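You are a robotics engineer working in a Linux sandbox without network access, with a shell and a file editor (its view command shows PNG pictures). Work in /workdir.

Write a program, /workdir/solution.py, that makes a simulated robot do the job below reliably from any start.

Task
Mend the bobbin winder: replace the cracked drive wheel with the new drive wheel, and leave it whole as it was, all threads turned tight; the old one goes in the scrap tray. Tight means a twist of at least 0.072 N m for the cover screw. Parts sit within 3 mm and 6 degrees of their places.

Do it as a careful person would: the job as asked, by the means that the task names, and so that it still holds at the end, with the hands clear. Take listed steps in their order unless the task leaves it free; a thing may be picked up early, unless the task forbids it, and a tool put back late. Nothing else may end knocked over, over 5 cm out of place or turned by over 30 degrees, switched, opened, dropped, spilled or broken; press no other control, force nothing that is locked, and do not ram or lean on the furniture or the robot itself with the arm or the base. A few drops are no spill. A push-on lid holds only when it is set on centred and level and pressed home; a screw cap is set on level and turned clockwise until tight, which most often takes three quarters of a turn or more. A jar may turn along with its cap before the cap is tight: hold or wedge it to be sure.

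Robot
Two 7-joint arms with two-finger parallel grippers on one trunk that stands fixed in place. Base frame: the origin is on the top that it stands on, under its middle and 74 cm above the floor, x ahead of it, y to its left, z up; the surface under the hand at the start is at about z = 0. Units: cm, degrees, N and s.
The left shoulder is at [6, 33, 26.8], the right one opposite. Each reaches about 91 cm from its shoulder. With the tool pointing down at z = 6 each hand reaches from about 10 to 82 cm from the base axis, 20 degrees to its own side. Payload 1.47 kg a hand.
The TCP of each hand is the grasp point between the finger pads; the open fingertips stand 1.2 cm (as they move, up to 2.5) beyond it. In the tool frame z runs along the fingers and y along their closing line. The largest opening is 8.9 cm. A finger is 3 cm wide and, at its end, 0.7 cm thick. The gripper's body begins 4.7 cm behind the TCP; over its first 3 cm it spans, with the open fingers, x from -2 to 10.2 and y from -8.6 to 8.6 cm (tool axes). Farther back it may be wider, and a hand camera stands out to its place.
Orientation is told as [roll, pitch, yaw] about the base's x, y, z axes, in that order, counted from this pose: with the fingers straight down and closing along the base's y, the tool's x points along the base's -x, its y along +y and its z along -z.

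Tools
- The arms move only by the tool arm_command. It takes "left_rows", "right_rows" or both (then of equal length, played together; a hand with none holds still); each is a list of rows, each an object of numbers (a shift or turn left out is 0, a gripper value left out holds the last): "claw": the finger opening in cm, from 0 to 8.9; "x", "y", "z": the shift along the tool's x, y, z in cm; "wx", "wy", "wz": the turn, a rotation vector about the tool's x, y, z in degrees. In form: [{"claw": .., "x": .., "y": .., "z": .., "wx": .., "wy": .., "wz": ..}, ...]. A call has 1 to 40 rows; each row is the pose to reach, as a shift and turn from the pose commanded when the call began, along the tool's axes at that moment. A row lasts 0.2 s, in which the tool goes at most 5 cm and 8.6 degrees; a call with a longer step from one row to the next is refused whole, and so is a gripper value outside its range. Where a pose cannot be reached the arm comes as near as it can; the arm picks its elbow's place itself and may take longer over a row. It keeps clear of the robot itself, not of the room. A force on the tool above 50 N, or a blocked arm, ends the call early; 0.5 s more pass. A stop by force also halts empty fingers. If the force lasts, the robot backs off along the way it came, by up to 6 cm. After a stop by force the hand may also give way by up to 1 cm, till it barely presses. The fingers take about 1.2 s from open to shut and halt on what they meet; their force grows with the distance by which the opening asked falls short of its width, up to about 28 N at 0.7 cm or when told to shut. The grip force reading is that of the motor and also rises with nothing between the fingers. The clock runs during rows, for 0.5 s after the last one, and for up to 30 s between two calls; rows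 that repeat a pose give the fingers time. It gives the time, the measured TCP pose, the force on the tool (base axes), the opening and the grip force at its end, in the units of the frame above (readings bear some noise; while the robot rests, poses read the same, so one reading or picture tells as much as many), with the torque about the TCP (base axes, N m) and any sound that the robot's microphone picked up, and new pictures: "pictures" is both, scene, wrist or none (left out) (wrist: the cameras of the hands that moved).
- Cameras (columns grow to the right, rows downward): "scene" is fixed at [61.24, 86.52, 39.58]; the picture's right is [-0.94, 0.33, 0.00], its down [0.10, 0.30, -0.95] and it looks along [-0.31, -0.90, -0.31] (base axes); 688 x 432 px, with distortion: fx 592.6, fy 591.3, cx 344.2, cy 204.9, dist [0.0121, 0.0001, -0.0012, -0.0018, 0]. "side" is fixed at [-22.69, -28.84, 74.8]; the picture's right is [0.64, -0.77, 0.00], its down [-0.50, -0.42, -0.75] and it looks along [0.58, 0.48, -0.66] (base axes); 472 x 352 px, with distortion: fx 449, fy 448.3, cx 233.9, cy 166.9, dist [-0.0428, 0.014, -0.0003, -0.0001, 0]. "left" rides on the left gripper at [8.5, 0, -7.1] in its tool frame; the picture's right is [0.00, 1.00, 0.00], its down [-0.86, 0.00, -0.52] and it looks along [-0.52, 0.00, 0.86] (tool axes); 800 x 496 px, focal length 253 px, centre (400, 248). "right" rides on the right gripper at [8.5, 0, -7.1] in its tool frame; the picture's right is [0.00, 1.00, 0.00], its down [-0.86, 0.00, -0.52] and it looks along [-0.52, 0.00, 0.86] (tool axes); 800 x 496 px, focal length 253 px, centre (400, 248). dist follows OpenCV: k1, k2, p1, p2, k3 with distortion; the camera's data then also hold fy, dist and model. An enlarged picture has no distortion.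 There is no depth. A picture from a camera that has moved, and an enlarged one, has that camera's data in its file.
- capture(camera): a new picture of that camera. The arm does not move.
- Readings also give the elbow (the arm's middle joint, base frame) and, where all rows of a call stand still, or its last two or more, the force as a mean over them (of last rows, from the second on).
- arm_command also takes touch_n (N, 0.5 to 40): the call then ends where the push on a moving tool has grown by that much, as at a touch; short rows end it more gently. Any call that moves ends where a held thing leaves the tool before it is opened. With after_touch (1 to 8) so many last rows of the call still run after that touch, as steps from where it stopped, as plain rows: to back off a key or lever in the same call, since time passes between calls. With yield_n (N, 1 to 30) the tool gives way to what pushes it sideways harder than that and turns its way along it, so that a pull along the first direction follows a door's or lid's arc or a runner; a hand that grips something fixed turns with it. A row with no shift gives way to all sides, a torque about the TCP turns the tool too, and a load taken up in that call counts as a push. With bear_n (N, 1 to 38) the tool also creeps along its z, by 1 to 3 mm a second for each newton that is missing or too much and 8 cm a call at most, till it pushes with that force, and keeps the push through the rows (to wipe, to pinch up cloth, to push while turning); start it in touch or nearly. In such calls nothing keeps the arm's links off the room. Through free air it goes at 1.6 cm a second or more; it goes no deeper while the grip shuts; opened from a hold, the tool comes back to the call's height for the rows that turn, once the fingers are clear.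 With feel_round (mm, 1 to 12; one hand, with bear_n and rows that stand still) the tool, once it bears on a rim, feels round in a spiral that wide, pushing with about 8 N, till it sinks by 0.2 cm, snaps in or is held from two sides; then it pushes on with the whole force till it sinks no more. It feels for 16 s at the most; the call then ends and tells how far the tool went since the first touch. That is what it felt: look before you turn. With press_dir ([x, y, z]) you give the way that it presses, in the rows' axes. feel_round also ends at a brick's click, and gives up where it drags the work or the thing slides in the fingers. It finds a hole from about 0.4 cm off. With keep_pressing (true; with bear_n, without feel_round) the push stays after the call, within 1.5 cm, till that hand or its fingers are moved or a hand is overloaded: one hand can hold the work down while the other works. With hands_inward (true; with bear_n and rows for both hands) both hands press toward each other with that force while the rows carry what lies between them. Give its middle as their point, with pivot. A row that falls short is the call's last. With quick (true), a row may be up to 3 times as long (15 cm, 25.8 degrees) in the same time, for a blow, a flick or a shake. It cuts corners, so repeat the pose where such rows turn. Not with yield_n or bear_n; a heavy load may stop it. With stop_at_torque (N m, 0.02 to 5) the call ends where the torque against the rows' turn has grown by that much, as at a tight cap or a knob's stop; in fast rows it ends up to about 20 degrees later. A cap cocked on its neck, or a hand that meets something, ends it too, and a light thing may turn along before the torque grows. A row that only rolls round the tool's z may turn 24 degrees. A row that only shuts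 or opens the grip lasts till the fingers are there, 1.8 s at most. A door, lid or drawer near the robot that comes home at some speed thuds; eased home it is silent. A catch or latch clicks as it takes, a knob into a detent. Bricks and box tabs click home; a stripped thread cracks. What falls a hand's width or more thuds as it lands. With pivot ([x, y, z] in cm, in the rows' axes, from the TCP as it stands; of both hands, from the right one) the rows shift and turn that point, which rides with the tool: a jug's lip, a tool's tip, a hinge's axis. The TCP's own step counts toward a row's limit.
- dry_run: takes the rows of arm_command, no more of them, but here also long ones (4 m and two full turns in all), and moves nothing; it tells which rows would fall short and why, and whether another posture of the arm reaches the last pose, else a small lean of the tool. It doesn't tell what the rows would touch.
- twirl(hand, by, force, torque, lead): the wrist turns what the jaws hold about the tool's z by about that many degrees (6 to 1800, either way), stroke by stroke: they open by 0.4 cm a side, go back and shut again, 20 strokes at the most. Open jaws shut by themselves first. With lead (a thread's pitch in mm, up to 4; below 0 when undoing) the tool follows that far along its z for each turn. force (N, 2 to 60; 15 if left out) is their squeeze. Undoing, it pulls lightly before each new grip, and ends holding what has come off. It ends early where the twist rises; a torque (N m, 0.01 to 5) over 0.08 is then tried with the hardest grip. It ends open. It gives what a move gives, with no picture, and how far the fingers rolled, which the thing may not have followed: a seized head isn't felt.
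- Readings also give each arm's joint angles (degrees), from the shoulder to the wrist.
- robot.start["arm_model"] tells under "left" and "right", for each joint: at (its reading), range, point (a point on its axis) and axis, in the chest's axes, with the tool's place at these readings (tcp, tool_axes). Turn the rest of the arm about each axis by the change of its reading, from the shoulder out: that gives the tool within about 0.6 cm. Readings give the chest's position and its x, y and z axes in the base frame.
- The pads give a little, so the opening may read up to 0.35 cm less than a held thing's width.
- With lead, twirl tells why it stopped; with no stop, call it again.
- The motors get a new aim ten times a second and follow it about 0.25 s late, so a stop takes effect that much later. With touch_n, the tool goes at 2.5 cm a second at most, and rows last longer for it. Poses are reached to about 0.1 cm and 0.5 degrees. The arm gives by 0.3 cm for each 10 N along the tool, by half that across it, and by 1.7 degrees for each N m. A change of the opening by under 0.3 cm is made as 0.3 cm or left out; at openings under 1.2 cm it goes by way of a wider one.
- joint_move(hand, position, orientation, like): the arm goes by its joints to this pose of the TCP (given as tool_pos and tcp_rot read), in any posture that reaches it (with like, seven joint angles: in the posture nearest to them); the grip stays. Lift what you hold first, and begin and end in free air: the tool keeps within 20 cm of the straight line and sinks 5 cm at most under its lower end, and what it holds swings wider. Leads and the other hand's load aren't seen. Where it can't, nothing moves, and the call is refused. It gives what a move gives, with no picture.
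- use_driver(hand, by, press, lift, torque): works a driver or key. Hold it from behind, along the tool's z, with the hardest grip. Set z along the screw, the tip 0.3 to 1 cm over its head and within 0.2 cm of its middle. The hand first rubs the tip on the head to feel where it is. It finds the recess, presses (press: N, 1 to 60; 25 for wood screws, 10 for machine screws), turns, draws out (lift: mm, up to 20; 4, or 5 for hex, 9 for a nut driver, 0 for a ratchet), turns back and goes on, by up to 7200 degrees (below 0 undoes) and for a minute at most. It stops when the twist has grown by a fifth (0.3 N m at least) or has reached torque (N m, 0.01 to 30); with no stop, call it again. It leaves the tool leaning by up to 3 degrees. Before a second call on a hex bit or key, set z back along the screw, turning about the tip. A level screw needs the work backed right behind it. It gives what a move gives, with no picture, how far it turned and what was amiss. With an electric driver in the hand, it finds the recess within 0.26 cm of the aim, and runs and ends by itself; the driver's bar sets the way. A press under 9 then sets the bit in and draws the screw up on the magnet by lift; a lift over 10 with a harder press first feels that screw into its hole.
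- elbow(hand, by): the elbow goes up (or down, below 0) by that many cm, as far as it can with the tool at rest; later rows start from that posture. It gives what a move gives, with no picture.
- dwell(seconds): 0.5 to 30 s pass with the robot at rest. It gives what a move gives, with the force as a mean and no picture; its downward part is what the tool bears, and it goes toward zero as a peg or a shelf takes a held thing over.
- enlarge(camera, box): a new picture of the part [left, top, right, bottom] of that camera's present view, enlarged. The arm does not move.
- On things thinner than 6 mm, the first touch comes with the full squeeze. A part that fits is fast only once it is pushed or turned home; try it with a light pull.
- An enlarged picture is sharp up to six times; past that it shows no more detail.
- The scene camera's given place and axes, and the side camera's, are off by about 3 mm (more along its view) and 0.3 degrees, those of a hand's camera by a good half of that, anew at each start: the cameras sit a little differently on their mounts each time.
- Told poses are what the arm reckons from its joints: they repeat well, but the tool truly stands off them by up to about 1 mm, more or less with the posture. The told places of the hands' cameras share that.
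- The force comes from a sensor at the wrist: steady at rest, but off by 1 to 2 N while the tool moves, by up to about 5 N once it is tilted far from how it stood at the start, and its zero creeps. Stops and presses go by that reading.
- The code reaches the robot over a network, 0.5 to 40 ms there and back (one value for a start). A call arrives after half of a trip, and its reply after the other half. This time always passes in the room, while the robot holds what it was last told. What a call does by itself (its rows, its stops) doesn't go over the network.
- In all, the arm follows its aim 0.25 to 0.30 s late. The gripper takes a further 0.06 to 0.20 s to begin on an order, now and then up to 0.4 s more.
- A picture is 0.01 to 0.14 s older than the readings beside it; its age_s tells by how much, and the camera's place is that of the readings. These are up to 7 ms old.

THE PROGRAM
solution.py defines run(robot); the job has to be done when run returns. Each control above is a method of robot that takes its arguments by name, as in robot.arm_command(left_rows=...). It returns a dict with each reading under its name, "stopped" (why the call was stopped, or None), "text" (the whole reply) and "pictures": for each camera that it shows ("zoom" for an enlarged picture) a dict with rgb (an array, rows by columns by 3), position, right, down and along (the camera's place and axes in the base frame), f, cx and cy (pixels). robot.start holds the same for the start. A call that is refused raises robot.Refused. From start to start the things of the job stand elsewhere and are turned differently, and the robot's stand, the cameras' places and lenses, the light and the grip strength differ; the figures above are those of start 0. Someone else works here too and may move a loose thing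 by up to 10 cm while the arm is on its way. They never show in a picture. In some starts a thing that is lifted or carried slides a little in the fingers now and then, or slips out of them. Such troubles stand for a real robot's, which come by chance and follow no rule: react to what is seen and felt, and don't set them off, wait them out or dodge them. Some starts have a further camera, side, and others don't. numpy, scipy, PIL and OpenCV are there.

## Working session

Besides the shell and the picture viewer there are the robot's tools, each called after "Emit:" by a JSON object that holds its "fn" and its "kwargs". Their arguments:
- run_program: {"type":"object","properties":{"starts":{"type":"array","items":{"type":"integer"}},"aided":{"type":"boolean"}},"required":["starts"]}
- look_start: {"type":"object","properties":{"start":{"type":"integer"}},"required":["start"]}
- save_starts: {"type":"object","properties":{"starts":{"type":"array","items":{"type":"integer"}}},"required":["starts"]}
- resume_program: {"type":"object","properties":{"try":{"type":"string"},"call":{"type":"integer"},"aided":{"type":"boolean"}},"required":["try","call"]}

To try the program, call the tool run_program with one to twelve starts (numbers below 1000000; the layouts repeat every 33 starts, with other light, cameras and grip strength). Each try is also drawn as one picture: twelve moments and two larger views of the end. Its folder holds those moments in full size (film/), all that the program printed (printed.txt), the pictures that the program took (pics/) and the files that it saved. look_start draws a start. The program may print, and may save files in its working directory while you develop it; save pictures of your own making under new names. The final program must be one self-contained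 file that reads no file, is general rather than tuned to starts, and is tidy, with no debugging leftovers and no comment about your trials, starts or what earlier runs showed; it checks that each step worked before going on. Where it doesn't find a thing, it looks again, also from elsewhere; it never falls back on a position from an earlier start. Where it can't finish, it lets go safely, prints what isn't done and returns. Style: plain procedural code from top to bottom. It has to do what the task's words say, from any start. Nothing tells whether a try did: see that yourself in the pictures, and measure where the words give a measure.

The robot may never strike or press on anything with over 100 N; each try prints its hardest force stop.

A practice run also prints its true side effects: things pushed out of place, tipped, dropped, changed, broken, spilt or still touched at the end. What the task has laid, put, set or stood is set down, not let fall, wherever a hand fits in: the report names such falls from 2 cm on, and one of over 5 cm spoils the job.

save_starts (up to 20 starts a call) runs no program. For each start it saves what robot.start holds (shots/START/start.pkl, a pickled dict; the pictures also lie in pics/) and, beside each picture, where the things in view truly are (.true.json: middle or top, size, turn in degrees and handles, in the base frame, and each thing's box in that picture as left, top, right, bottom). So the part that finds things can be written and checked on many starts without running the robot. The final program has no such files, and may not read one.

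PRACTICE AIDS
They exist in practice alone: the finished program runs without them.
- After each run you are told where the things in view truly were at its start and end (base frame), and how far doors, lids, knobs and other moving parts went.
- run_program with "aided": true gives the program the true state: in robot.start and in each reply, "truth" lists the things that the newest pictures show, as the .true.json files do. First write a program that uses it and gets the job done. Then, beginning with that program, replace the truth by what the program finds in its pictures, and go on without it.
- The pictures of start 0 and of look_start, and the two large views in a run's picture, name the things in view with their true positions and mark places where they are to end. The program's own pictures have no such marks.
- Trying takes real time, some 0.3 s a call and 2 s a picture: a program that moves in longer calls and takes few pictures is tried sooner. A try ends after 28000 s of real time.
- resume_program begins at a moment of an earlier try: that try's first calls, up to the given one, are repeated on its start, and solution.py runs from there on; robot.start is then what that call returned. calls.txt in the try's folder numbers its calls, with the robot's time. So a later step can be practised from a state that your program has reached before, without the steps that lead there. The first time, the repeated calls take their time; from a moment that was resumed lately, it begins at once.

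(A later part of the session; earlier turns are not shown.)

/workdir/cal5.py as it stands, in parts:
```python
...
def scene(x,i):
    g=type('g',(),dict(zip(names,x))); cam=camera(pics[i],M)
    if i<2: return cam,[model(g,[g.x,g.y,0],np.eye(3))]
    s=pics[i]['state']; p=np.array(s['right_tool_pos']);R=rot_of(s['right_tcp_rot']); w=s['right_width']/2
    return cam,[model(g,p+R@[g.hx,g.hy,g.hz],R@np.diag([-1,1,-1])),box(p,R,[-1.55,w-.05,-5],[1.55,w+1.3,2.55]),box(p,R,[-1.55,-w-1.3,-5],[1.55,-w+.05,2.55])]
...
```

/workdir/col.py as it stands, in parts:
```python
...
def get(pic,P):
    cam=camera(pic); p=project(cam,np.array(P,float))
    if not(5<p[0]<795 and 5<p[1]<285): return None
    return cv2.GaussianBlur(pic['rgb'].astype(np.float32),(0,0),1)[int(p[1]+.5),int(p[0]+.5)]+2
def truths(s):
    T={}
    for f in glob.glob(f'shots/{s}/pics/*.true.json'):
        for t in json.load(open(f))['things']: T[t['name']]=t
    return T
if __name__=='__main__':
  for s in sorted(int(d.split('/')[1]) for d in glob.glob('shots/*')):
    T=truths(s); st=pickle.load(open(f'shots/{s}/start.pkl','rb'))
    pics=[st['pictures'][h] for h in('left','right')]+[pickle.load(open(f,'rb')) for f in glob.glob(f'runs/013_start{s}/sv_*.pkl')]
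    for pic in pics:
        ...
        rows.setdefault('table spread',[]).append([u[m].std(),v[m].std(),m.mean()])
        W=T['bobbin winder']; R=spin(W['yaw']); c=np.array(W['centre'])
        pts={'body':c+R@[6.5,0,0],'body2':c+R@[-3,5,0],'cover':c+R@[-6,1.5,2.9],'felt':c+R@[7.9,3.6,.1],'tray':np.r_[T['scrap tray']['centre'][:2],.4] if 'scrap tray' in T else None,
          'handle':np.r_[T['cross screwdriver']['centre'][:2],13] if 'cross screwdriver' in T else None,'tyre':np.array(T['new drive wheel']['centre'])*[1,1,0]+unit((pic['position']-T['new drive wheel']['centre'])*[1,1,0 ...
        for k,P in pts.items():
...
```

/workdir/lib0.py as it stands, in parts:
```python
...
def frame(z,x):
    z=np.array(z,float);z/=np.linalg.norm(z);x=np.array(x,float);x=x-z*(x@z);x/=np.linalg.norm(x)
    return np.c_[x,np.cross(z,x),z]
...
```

```bash
mkdir -p /workdir/src && cd /workdir && cat > src/p1.py <<'EOF'
"""Mend the bobbin winder: take it apart, swap the drive wheel, and put it together again.

The right hand does the work and looks with its own camera before every grasp and every fit.
The left hand holds the winder down while the collar is pulled. Units: cm, degrees, N, N m.
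A pose is a pair of a position and a rotation matrix in the base frame.
"""
import cv2
import numpy as np
from scipy.spatial.transform import Rotation

UP = np.array([0.0, 0.0, 1.0])
LEVEL = np.eye(3)
DOWN = np.diag([-1.0, 1.0, -1.0])
BASE = {'left': np.array([6.0, 33.0, 0.0]), 'right': np.array([6.0, -33.0, 0.0])}
LENS_PLACE = np.array([8.5, 0.0, -7.1])
LENS_AXES = np.array([[0.0, -0.856, -0.517], [1.0, 0.0, 0.0], [0.0, -0.517, 0.856]])

SPINDLE_TIP = 11.0
SCREW_SPACING = 4.4
SEAT = {'old wheel': 5.82, 'new wheel': 5.82, 'cover': 5.5, 'collar': 8.52, 'bobbin': 9.39}
HEAD_TOP = 8.8
BLOCK_TOP = 4.1
TRAY_FLOOR = 0.4

now = {}                # the newest readings, and the robot itself
aim = {}                # the pose last commanded to each hand
where = {}              # the pose of each thing, as last seen or put
held = {}               # the thing in the right hand: its name and its pose in the tool frame
mount = np.zeros(6)     # how the right camera sits off its told place: shift, then turn


class Mishap(Exception):
    """A step did not work out."""


# ---------------------------------------------------------------- geometry

def unit(v):
    return v / np.linalg.norm(v, axis=-1, keepdims=True)


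def turn(vector):
    return Rotation.from_rotvec(vector, degrees=True).as_matrix()


def rotvec(matrix):
    return Rotation.from_matrix(matrix).as_rotvec(degrees=True)


def spin(angle):
    return turn([0, 0, angle])


def wrap(angle):
    return (angle + 180) % 360 - 180


def heading(v):
    return np.degrees(np.arctan2(v[1], v[0]))


def span(a, b):
    """Distance between two points, seen from above."""
    return float(np.hypot(a[0] - b[0], a[1] - b[1]))


def at_height(p, z):
    return np.array([p[0], p[1], z], float)


def attitude(yaw, lean=0.0):
    """Tool axes with the fingers down, leaned about their closing line."""
    return spin(yaw) @ turn([0, lean, 0]) @ DOWN


def yaw_of(axes):
    return heading(axes[:, 1]) - 90


def fingertip(width):
    """How far the fingertips stand beyond the TCP at this opening."""
    return np.sqrt(5.5 ** 2 - (width / 2 - 0.9) ** 2) - 3.0


# ---------------------------------------------------------------- shapes of the things

def lathe(at, axes, profile, rings=(), sides=()):
    """A round solid; rings (r, z, points) and sides (r, z0, z1, points) are its visible edges."""
    return dict(at=at, axes=axes, profile=np.array(profile, float), rings=rings, sides=sides)


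def block(at, axes, low, high, edges=False):
    return dict(at=at, axes=axes, low=np.array(low, float), high=np.array(high, float), edges=edges)


def bobbin(at, axes):
    profile = [(1.283, 0), (1.283, 0.14), (1.177, 0.141), (1.177, 1.069), (1.283, 1.07), (1.283, 1.16)]
    rings = [(1.283, 0.14, 40), (1.283, 1.07, 40), (1.283, 1.161, 50), (0.314, 1.161, 20)]
    return [lathe(at, axes, profile, rings)]


def collar(at, axes):
    profile = [(1.511, 0.02), (1.511, 0.826), (1.465, 0.889)]
    rings = [(1.511, 0.02, 50), (1.511, 0.826, 50), (1.465, 0.89, 30), (0.305, 0.89, 24)]
    return [lathe(at, axes, profile, rings, [(1.511, 0.2, 0.7, 3)])]


def wheel(at, axes):
    profile = [(2, 0), (2.2, 0.2), (2.2, 0.7), (2, 0.9), (0.9, 0.911), (0.9, 2), (0.8, 2.1)]
    rings = [(2.2, 0.2, 50), (2.2, 0.7, 30), (1.712, 0.912, 60), (0.8, 2.101, 20), (0.433, 2.101, 24)]
    return [lathe(at, axes, profile, rings, [(0.9, 1.1, 1.9, 4)])]


def cover(at, axes):
    return [block(at, axes, [-5.41, -2.9, 0], [5.41, 2.9, 2.9], True),
            lathe(at, axes, [(0.48, 2.8), (0.48, 2.9)], [(0.48, 2.901, 16)])]


def screw(at, axes):
    """A screw's head, with its origin in the middle of the top face."""
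    return [lathe(at, axes, [(0.43, -0.38), (0.43, -0.08), (0.35, 0)],
                  [(0.43, -0.38, 24), (0.43, -0.08, 24), (0.35, 0.001, 24)])]


def driver(at, axes):
    """The screwdriver, with its origin at the tip."""
    profile = [(0.06, 0), (0.24, 0.35), (0.24, 1.1), (0.297, 1.405), (0.297, 6.969), (0.59, 6.97),
               (1.285, 7.435), (1.285, 14.1), (1.08, 14.6)]
    rings = [(0.297, 1.405, 30), (1.285, 7.435, 50), (1.083, 14.601, 50)]
    return [lathe(at, axes, profile, rings, [(0.297, 1.6, 6, 20), (1.285, 7.7, 13.9, 20)])]


def winder(at, axes):
    """The bare winder, with its origin on the table under the spindle."""
    def place(x, y):
        return at + axes @ [x, y, 0]
    spindle = lathe(at, axes, [(0.35, 5.5), (0.35, 8.5), (0.25, 8.52), (0.25, 10.9), (0.15, 11)],
                    [(0.25, 10.9, 24), (0.15, 11.001, 16), (0.35, 8.5, 20)], [(0.25, 8.7, 10.7, 10)])
    posts = [lathe(place(side * SCREW_SPACING, 0), axes, [(0.55, 5.5), (0.55, 8.02), (0.45, 8.12)],
                   [(0.238, 8.121, 20), (0.55, 8.02, 20)], [(0.55, 6, 7.8, 4)]) for side in (-1, 1)]
    pinion = lathe(place(2.755, 0), axes, [(0.48, 5.5), (0.48, 6.77)], [(0.48, 6.771, 14)])
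    felt = lathe(place(10.2, 3), axes, [(1.5, 5.5), (1.5, 5.65)], [(1.5, 5.651, 40)])
    return [spindle, *posts, pinion, felt, block(at, axes, [-7, -6, 0], [13, 6, 5.49])]


SHAPE = {'bobbin': bobbin, 'collar': collar, 'old wheel': wheel, 'new wheel': wheel, 'cover': cover,
         'driver': driver, 'winder': winder}

# How each thing looks from above: patches of (colour, height, middle, half size, from, to), where
# from and to bound the distance from the rectangle of that half size.
ROUND = (0, 0)
SIGNS = {
    'winder': [('cream', 5.5, (3, 0), (10, 6), -1.6, -0.3), ('table', 5.5, (3, 0), (10, 6), 0.4, 2),
               ('red', 5.6, (10.2, 3), ROUND, -1, 1.4)],
    'tray': [('red', 1.6, ROUND, (5.5, 4.5), -2.5, 0), ('not red', 1.6, ROUND, (5.5, 4.5), 0.4, 1.5),
             ('table', 1.6, ROUND, (5.5, 4.5), 0.4, 2.5)],
    'block': [('yellow', 15, ROUND, ROUND, -1, 1.1), ('yellow', 8.3, ROUND, ROUND, -1, 1.1),
              ('wood', BLOCK_TOP, (-2.55, 0), (5.1, 2.5), -3, 0),
              ('table', BLOCK_TOP, (-2.55, 0), (5.1, 2.5), 0.4, 2)],
    'leaflet': [('table', 0, (0, -2), (21, 1.4), -2, 0), ('other', 4, (0, 2), (20.5, 0.8), -2, 0),
                ('other', 14, (0, 7.8), (20.5, 1), -2, 0), ('table', 0, (-23, 2), (1.5, 3), -2, 0),
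                ('table', 0, (23, 2), (1.5, 3), -2, 0)],
    'new wheel': [('dark', 0.7, ROUND, ROUND, 1.7, 2.2), ('other', 0.9, ROUND, ROUND, -1, 2),
                  ('not dark', 1.3, ROUND, ROUND, -1, 1.4), ('table', 0.6, ROUND, ROUND, 2.6, 3.4)],
    'old wheel': [('wood', 0.8, ROUND, ROUND, 1.7, 2.2), ('not red', 1.3, ROUND, ROUND, -1, 1.4),
                  ('not wood', 0.6, ROUND, ROUND, 2.6, 3.4)],
    'cover': [('grey', 2.9, ROUND, (5.4, 2.9), -2, 0), ('not grey', 2.9, ROUND, (5.4, 2.9), 0.2, 1),
              ('table', 2.9, ROUND, (5.4, 2.9), 1, 2.5)],
    'collar': [('blue', 0.8, ROUND, ROUND, 0.5, 1.5), ('not blue', 0.6, ROUND, ROUND, 1.8, 2.5)],
    'bobbin': [('other', 1.1, ROUND, ROUND, 0.4, 1.25), ('not blue', 1.1, ROUND, ROUND, -1, 1.25),
               ('table', 0.7, ROUND, ROUND, 1.7, 2.5)],
}
HEADINGS = {'winder': range(0, 360, 4), 'tray': range(0, 180, 6), 'block': range(0, 360, 8),
            'leaflet': range(0, 360, 3), 'cover': range(0, 180, 4)}


EOF
cat > src/p2.py <<'EOF'
# ---------------------------------------------------------------- finding things by colour

def camera(picture, offset=None):
    """The camera of a picture; the right one is corrected by what is known of its mount."""
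    if offset is None:
        offset = mount if picture['hand'] == 'right' else np.zeros(6)
    u, _, vt = np.linalg.svd(np.column_stack([picture['right'], picture['down'], picture['along']]))
    axes = u @ vt
    return dict(eye=picture['position'] + axes @ offset[:3], axes=axes @ turn(offset[3:]), f=picture['f'],
                middle=np.array([picture['cx'], picture['cy']]) - 0.5, size=picture['rgb'].shape[1::-1])


def project(cam, points):
    d = (points - cam['eye']) @ cam['axes']
    return cam['middle'] + cam['f'] * d[..., :2] / np.maximum(d[..., 2:], 1e-3)


def sample(image, pixels, border=cv2.BORDER_REPLICATE):
    flat = np.clip(pixels, -9, 9999).astype(np.float32).reshape(len(pixels), -1, 2)
    values = cv2.remap(image, flat, None, cv2.INTER_LINEAR, borderMode=border)
    return values.reshape(pixels.shape[:-1] + image.shape[2:])


def colours(picture):
    """How much each pixel is of each named colour, judged against the green of the table."""
    if 'colours' not in picture:
        r, g, b = np.log(cv2.GaussianBlur(picture['rgb'].astype(np.float32), (0, 0), 0.8) + 3).transpose(2, 0, 1)
        u, v = r - g, b - g
        counts, us, vs = np.histogram2d(u[g > 3.5], v[g > 3.5], 40, [[-0.44, -0.04]] * 2)
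        i, j = np.unravel_index(cv2.GaussianBlur(counts, (0, 0), 2).argmax(), counts.shape)
        u, v = u - np.float32(us[i] + 0.005), v - np.float32(vs[j] + 0.005)
        off = np.hypot(u, v)
        light = g - (np.median(g[off < 0.04]) if (off < 0.04).any() else np.median(g))

        def above(x, limit, soft):
            return np.clip((x - limit) / soft + 0.5, 0, 1)
        table = above(-off, -0.085, 0.06)
        kinds = {'table': table, 'other': 1 - table, 'seen': np.ones_like(table),
                 'dark': above(-light, 0.45, 0.4) * above(-u, -0.4, 0.1),
                 'cream': above(-np.hypot(u - 0.2, v - 0.04), -0.1, 0.06) * above(light, -0.1, 0.3),
                 'grey': above(-np.hypot(u - 0.12, v - 0.17), -0.11, 0.06),
                 'red': above(u, 0.5, 0.2) * above(v, -0.16, 0.1),
                 'wood': above(u, 0.34, 0.1) * above(-v, 0.05, 0.08) * above(v, -0.65, 0.2),
                 'yellow': above(-v, 0.35, 0.2) * above(-u, -0.5, 0.1),
                 'blue': above(v - u, 0.45, 0.2)}
        kinds.update({'not ' + kind: 1 - kinds[kind] for kind in ('red', 'wood', 'dark', 'grey', 'blue')})
        picture['colours'] = kinds
    return picture['colours']


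def grid(middle, reach, step):
    """Places on the table within a square around the middle."""
    line = np.arange(-round(reach / step), round(reach / step) + 1) * step
    x, y = np.meshgrid(middle[0] + line, middle[1] + line, indexing='ij')
    return np.dstack([x, y, 0 * x])


def plan(picture, kind, places):
    return sample(colours(picture)[kind], project(camera(picture), places), cv2.BORDER_CONSTANT)


def box_distance(local, middle, half):
    d = np.abs(local[..., :2] - middle) - half
    return np.linalg.norm(np.maximum(d, 0), axis=-1) + np.minimum(d.max(-1), 0)


def search(pictures, name, middle, reach, floor=0.0):
    """The best match of a thing's colour patches near the middle, as (score, pose)."""
    size = max(np.hypot(*np.abs(mid) + half) + far for _, _, mid, half, _, far in SIGNS[name])
    step = float(np.clip(size / 26, 0.2, 1.0))
    places, stamp = grid(middle, reach + size, step), grid(ROUND, size, step)
    maps = [[sum(plan(picture, k, places + (floor + z) * UP) for picture in pictures) for k in (kind, 'seen')]
            for kind, z, *_ in SIGNS[name]]
    near = np.hypot(places[..., 0] - middle[0], places[..., 1] - middle[1]) < reach
    best = 0.0, None
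    for yaw in HEADINGS.get(name, [0]):
        score = near.astype(np.float32)
        for (found, seen), (_, _, mid, half, inner, outer) in zip(maps, SIGNS[name]):
            d = box_distance(stamp @ spin(yaw), mid, half)
            patch = np.clip(np.minimum(d - inner, outer - d) / step + 0.5, 0, 1).astype(np.float32)
            patch /= patch.sum()
            score *= (cv2.filter2D(found, -1, patch) + 0.03) / (cv2.filter2D(seen, -1, patch) + 0.1)
        k = np.unravel_index(score.argmax(), score.shape)
        if score[k] > best[0]:
            best = float(score[k]), (places[k] + floor * UP, spin(yaw))
    return best


# ---------------------------------------------------------------- measuring things by their edges

def outline(solid, eye):
    """Points on a solid's edges, with the edges' directions."""
    points, along = [np.zeros((0, 3))], [np.zeros((0, 3))]
    for r, z, n in solid.get('rings', ()):
        a = np.linspace(0, 2 * np.pi, n, endpoint=False)
        points.append(np.c_[r * np.cos(a), r * np.sin(a), np.full(n, z)])
        along.append(np.c_[-np.sin(a), np.cos(a), np.zeros(n)])
    ex, ey, _ = (eye - solid['at']) @ solid['axes']
    for r, z0, z1, n in solid.get('sides', ()):
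        for side in (-1, 1):
            a = np.arctan2(ey, ex) + side * np.arccos(r / max(r, np.hypot(ex, ey)))
            points.append(np.c_[np.full(n, r * np.cos(a)), np.full(n, r * np.sin(a)), np.linspace(z0, z1, n)])
            along.append(np.tile(UP, (n, 1)))
    if solid.get('edges'):
        (x0, y0, z0), (x1, y1, z1) = solid['low'], solid['high']
        corners = [(x0, y0), (x1, y0), (x1, y1), (x0, y1)]
        for i, corner in enumerate(corners):
            for a, b, n in (((*corners[i - 1], z1), (*corner, z1), 30 if i % 2 else 24),
                            ((*corners[i - 1], z0), (*corner, z0), 14), ((*corner, z0), (*corner, z1), 5)):
                points.append(np.linspace(a, b, n + 2)[1:-1])
                along.append(np.tile(unit(np.subtract(b, a)), (n, 1)))
    return solid['at'] + np.vstack(points) @ solid['axes'].T, np.vstack(along) @ solid['axes'].T


def outlines(solids, cam):
    return [np.vstack(part) for part in zip(*(outline(solid, cam['eye']) for solid in solids))]


def inside(solid, points):
    q = (points - solid['at']) @ solid['axes']
    if 'profile' in solid:
        r, z = solid['profile'].T
        return np.hypot(q[..., 0], q[..., 1]) < np.interp(q[..., 2], z, r, 0, 0) - 0.004
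    return np.all((q > solid['low'] + 0.004) & (q < solid['high'] - 0.004), axis=-1)


def visible(solids, points, cam):
    depths = np.r_[np.arange(0.03, 1, 0.04), np.arange(1, 4, 0.08), np.arange(4, 18, 0.25)]
    rays = points[:, None] + unit(cam['eye'] - points)[:, None] * depths[:, None]
    pixels = project(cam, points)
    clear = np.all((pixels > 4) & (pixels < np.array(cam['size']) - 5), axis=1)
    for solid in solids:
        clear[clear] = ~inside(solid, rays[clear]).any(1)
    return clear


def nearest_edges(picture, pixels, tangents, reach):
    """For each pixel, how far across its edge the picture has one, and how clear that one is."""
    if 'tone' not in picture:
        tone = cv2.GaussianBlur(np.sqrt(picture['rgb'].astype(np.float32) / 255 + 0.01), (0, 0), 0.9)
        picture['tone'] = tone
        picture['grain'] = float(np.median(np.linalg.norm(tone[2::5, ::5] - tone[:-2:5, ::5], axis=-1)) / 2)
    normals = tangents @ [[0, 1], [-1, 0]]
    d = np.arange(-reach - 1, reach + 1.01, 0.5)
    line = pixels[:, None, None] + d[:, None, None] * normals[:, None, None]
    values = sample(picture['tone'], line + np.array([[-2], [0], [2]]) * tangents[:, None, None]).mean(2)
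    d, slope = d[3:-3], np.linalg.norm(values[:, 4:] - values[:, :-4], axis=-1) / 2
    before, here, after = slope[:, :-2], slope[:, 1:-1], slope[:, 2:]
    peak = (here >= before) & (here > after)
    k = np.arange(len(pixels)), np.argmax(peak * np.sqrt(here) * np.exp(-0.8 * (d / reach) ** 2), axis=1)
    shift = 0.25 * (after[k] - before[k]) / (np.abs(2 * here[k] - before[k] - after[k]) + 1e-9)
    clearness = peak[k] * np.clip((here[k] - picture['grain']) / 0.016, 0, 1) ** 2
    return d[k[1]] + np.clip(shift, -0.25, 0.25), clearness, normals


def fit(pictures, scene, slack, reaches=(16, 10, 6, 4, 3)):
    """Adjust a scene until its edges lie on those of the pictures.

    scene(x, picture) gives the camera and the solids for the adjustments x; slack is how large
    each is expected to be. Returns x and the share of the visible edges that were found.
    """
    slack = np.array(slack, float)
    x, free = np.zeros(len(slack)), np.flatnonzero(slack)
    for reach in reaches:
        slopes, gaps, weights = [], [], []
        for picture in pictures:
            cam, solids = scene(x, picture)
            points, along = outlines(solids, cam)
            clear = visible(solids, points, cam)
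            if clear.sum() < 12:
                return x, 0.0
            pixels = project(cam, points[clear])
            tangents = unit(project(cam, points[clear] + 0.01 * along[clear]) - pixels + 1e-9)
            gap, weight, normals = nearest_edges(picture, pixels, tangents, reach)
            columns = []
            for j in free:
                cam, solids = scene(x + 1e-3 * np.eye(len(x))[j], picture)
                columns.append(((project(cam, outlines(solids, cam)[0][clear]) - pixels) * normals).sum(1) / 1e-3)
            slopes.append(np.array(columns).T)
            gaps.append(gap)
            weights.append(weight)
        slopes, gaps, weights = np.vstack(slopes), np.concatenate(gaps), np.concatenate(weights)
        step, prior = np.zeros(len(free)), slack[free] ** -2
        for scale in np.geomspace(reach, max(0.7, reach / 5), 6):
            w = weights / (1 + ((gaps - slopes @ step) / scale) ** 2) ** 2 / (4 * scale ** 2)
            step = np.linalg.solve(slopes.T @ (slopes * w[:, None]) + np.diag(prior),
                                   slopes.T @ (w * gaps) - prior * x[free])
        x[free] += step
    return x, float(np.mean((weights > 0.03) & (np.abs(gaps - slopes @ step) < 1.2)))


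EOF
cat > tsurvey.py <<'EOF'
exec(open('src/p1.py').read()+open('src/p2.py').read())
import pickle,glob,time,sys
from col import truths
np.set_printoptions(precision=1,suppress=True,linewidth=200)
def true_pose(T,n):
    t=T[{'winder':'bobbin winder','tray':'scrap tray','block':'cross screwdriver','leaflet':'leaflet','new wheel':'new drive wheel'}[n]]
    R=spin(t['yaw']); c=at_height(t['centre'],0)
    return c+R@{'winder':[-3,0,0],'leaflet':[0,-9.65,0]}.get(n,[0,0,0]),t['yaw']
if __name__=='__main__':
  for s in [0,2,5,8,13,20,21,22,24,29,30,32]:
    T=truths(s); st=pickle.load(open(f'shots/{s}/start.pkl','rb'))
    pics=[dict(pickle.load(open(f'runs/013_start{s}/sv_{h}.pkl','rb')),hand=h) for h in('left','right')]
    p0=[dict(st['pictures'][h],hand=h) for h in('left','right')]
    t0=time.process_time(); out=f'{s:2d}'
    for n in['winder','tray','block','new wheel','leaflet']:
        res=[search(pics+p0,n,[30,-10],50)] if n=='leaflet' else [search([p],n,[28,-10],48) for p in pics]
        try: c,y=true_pose(T,n)
        except KeyError: c,y=np.array([5.8,-45.8,0]),0
        out+=f' |{n[:4]}'
        for sc,(p,R) in res: out+=f' {sc:.2f}:{span(p,c):.1f}'+(f',{wrap((heading(R[:,0])-y)*(2 if n=="tray" else 1))/(2 if n=="tray" else 1):.0f}' if n!='new wheel' else '')
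    print(out,round(time.process_time()-t0,1))
EOF
python3 tsurvey.py
```

```text
 0 |wind 0.49:0.4,0 0.36:0.3,0 |tray 0.65:0.0,1 0.39:0.6,1 |bloc 0.05:1.4,-6 0.43:0.2,2 |new  0.30:0.1 0.41:0.3 |leaf 0.61:50.4,-177 9.4
 2 |wind 0.33:0.8,-2 0.48:0.2,2 |tray 0.68:0.2,0 0.55:0.6,0 |bloc 0.02:16.6,-83 0.43:0.1,5 |new  0.25:0.4 0.24:0.1 |leaf 0.63:5.2,-10 9.5
 5 |wind 0.41:0.6,-1 0.49:0.4,3 |tray 0.65:0.1,3 0.57:0.5,3 |bloc 0.02:20.4,-76 0.46:0.3,4 |new  0.30:0.1 0.43:0.3 |leaf 0.48:6.3,-8 9.5
 8 |wind 0.08:48.2,55 0.45:0.2,-1 |tray 0.20:54.8,-74 0.63:0.3,-2 |bloc 0.02:44.8,-86 0.34:0.6,-6 |new  0.15:78.7 0.50:0.3 |leaf 0.34:64.6,177 9.6
13 |wind 0.48:0.7,-1 0.44:0.2,3 |tray 0.66:0.3,0 0.52:1.1,0 |bloc 0.03:3.8,-35 0.43:0.7,5 |new  0.42:0.4 0.29:0.4 |leaf 0.59:47.0,-171 9.6
20 |wind 0.40:0.4,2 0.31:0.4,-2 |tray 0.68:0.3,-2 0.41:1.7,-2 |bloc 0.03:6.0,157 0.41:0.3,5 |new  0.46:0.1 0.26:0.4 |leaf 0.58:45.9,167 9.6
21 |wind 0.40:0.3,0 0.49:0.5,0 |tray 0.70:0.3,-1 0.56:0.6,-1 |bloc 0.02:61.8,-37 0.45:0.4,3 |new  0.42:0.5 0.53:0.4 |leaf 0.62:53.5,-174 9.4
22 |wind 0.43:0.3,3 0.49:0.3,3 |tray 0.68:0.3,3 0.54:0.6,3 |bloc 0.02:8.4,-44 0.43:0.6,4 |new  0.15:84.9 0.43:0.2 |leaf 0.58:52.2,-161 9.4
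24 |wind 0.38:0.6,-0 0.24:0.1,-0 |tray 0.69:0.3,-1 0.63:0.1,-1 |bloc 0.02:61.3,-44 0.47:0.2,4 |new  0.10:28.1 0.53:0.3 |leaf 0.63:53.6,100 9.2
29 |wind 0.42:0.5,1 0.46:0.5,1 |tray 0.58:0.2,0 0.48:1.0,0 |bloc 0.02:25.7,-82 0.41:0.1,6 |new  0.45:0.1 0.39:0.4 |leaf 0.46:13.3,-15 9.2
30 |wind 0.46:0.6,4 0.47:0.6,4 |tray 0.63:0.2,1 0.53:0.5,1 |bloc 0.35:0.4,-3 0.37:0.4,-3 |new  0.34:0.1 0.31:0.6 |leaf 0.54:0.8,4 9.2
32 |wind 0.51:0.5,0 0.49:0.6,4 |tray 0.71:0.2,-1 0.54:0.9,-1 |bloc 0.02:19.5,-80 0.16:0.3,-0 |new  0.11:50.7 0.42:0.0 |leaf 0.65:2.4,-2 9.7
```

```bash
cd /workdir && cat > tmp.py <<'EOF'
exec(open('tsurvey.py').read().split("if __name__")[0])
out=[]
for s in [0,2,5,8,13,20,21,22,24,29,30,32]:
    T=truths(s); st=pickle.load(open(f'shots/{s}/start.pkl','rb'))
    pics=[dict(pickle.load(open(f'runs/013_start{s}/sv_{h}.pkl','rb')),hand=h) for h in('left','right')]
    p0=[dict(st['pictures'][h],hand=h) for h in('left','right')]
    G=grid([35,-10],60,.3)
    m=[plan(p,'table',G) for p in pics+p0]; sn=np.max([plan(p,'seen',G) for p in pics+p0],0)
    im=np.dstack([.25*sn+.75*np.max(m[2:],0),m[0],m[1]]); im=(im*255).astype(np.uint8).copy()
    c,y=true_pose(T,'leaflet'); px=lambda p:(int((p[1]+70)/.3),int((p[0]+25)/.3))
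    cv2.polylines(im,[np.array([px(c+spin(y)@v) for v in([-21,0,0],[21,0,0],[21,19.3,0],[-21,19.3,0])])],True,(0,128,255),1)
    out.append(im[::-1,::-1])
cv2.imwrite('v/a.png',np.vstack([np.hstack(out[i:i+4]) for i in(0,4,8)]))
EOF
python3 tmp.py
```

```text
(no output)
```

View /workdir/v/a.png

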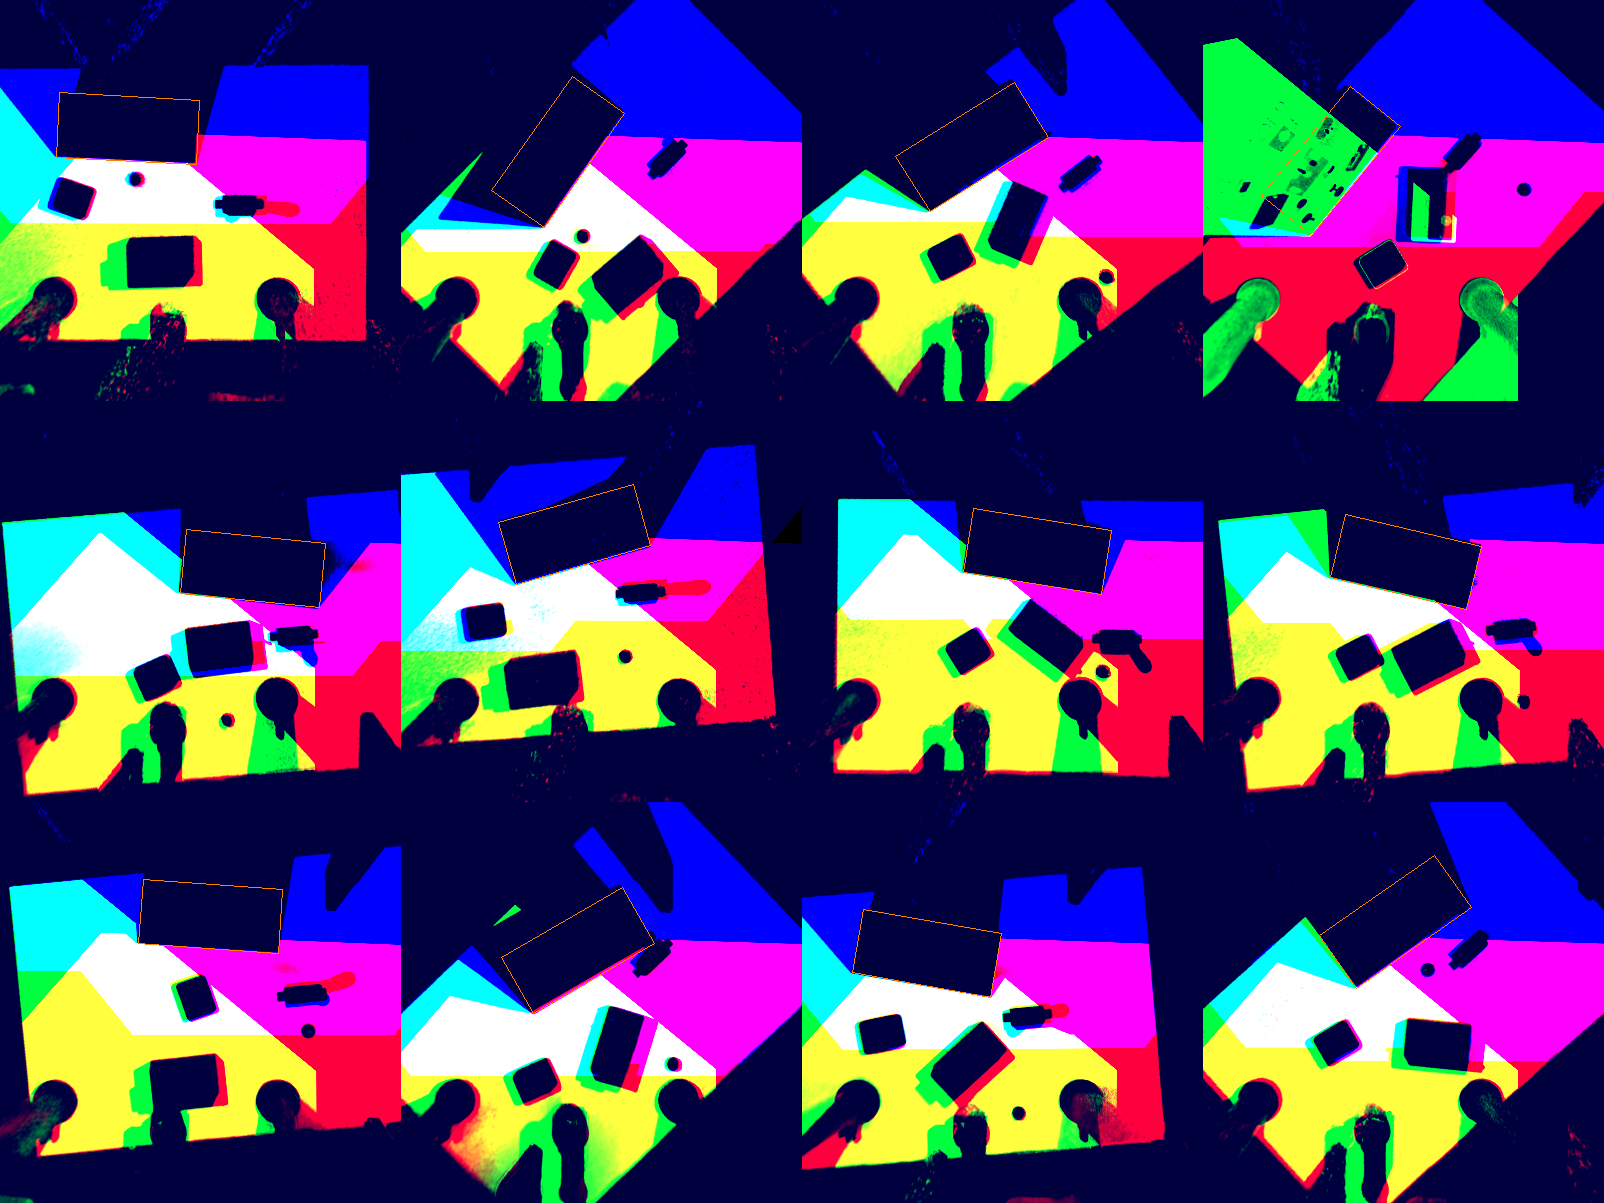

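```bash
cd /workdir && python3 - <<'EOF'
s=open('src/p2.py').read()
s=s.replace("""        counts, us, vs = np.histogram2d(u[g > 3.5], v[g > 3.5], 40, [[-0.44, -0.04]] * 2)
        i, j = np.unravel_index(cv2.GaussianBlur(counts, (0, 0), 2).argmax(), counts.shape)
""","""        counts, us, vs = np.histogram2d(u[g > 3.5], v[g > 3.5], 40, [[-0.44, -0.04]] * 2)
        counts = cv2.GaussianBlur(counts, (0, 0), 1.5)
        peaks = (counts == cv2.dilate(counts, np.ones((7, 7)))) * counts
        i, j = np.unravel_index((peaks * us[:-1, None] ** 4 * vs[:-1] ** 2).argmax(), counts.shape)
""")
s=s.replace("""        table = above(-off, -0.085, 0.06)
        kinds = {'table': table, 'other': 1 - table, 'seen': np.ones_like(table),
                 'dark'""","""        picture['colours'] = {
                 'table': above(-off, -0.085, 0.06),
                 'dark'""")
s=s.replace("""        kinds.update({'not ' + kind: 1 - kinds[kind] for kind in ('red', 'wood', 'dark', 'grey', 'blue')})
        picture['colours'] = kinds
""","")
s=s.replace("\n                 '","\n            '")
s=s.replace("""def plan(picture, kind, places):
    return sample(colours(picture)[kind], project(camera(picture), places), cv2.BORDER_CONSTANT)
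""","""def plan(pictures, kind, places):
    \"\"\"How much each place shows a colour in any of the pictures, or with 'not', in none.\"\"\"
    found = np.max([sample(colours(picture)[kind.split()[-1]], project(camera(picture), places), cv2.BORDER_CONSTANT)
                    for picture in pictures], axis=0)
    return 1 - found if kind.startswith('not') else found
""")
s=s.replace("""    maps = [[sum(plan(picture, k, places + (floor + z) * UP) for picture in pictures) for k in (kind, 'seen')]
            for kind, z, *_ in SIGNS[name]]
""","""    maps = [plan(pictures, kind, places + (floor + z) * UP) for kind, z, *_ in SIGNS[name]]
""")
s=s.replace("for (found, seen), (_","for found, (_")
s=s.replace("""            patch /= patch.sum()
            score *= (cv2.filter2D(found, -1, patch) + 0.03) / (cv2.filter2D(seen, -1, patch) + 0.1)
""","""            score *= cv2.filter2D(found, -1, patch / patch.sum())
""")
open('src/p2.py','w').write(s)
s=open('src/p1.py').read()
s=s.replace("'other'","'not table'")
i=s.index("    'leaflet': [("); j=s.index("    'new wheel': [(")
s=s[:i]+"""    'leaflet': [('table', 0, (0, -1.5), (21, 1.4), -2, 0), ('not table', 0, (0, 1.5), (21, 1.4), -2, 0),
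                ('not table', 0, (0, 9.6), (21, 9.6), -10, 0), ('table', 0, (0, 9.6), (21, 9.6), 0, 3)],
"""+s[j:]
open('src/p1.py','w').write(s)
EOF
python3 tsurvey.py
```

```text
 0 |wind 0.58:0.4,0 0.42:0.3,0 |tray 0.78:0.0,1 0.41:0.9,1 |bloc 0.00:10.6,162 0.54:0.2,2 |new  0.38:0.1 0.52:0.3 |leaf 0.53:0.6,-0 4.9Traceback (most recent call last):
  File "/workdir/tsurvey.py", line 20, in <module>
    for sc,(p,R) in res: out+=f' {sc:.2f}:{span(p,c):.1f}'+(f',{wrap((heading(R[:,0])-y)*(2 if n=="tray" else 1))/(2 if n=="tray" else 1):.0f}' if n!='new wheel' else '')
           ^^^^^
TypeError: cannot unpack non-iterable NoneType object
```

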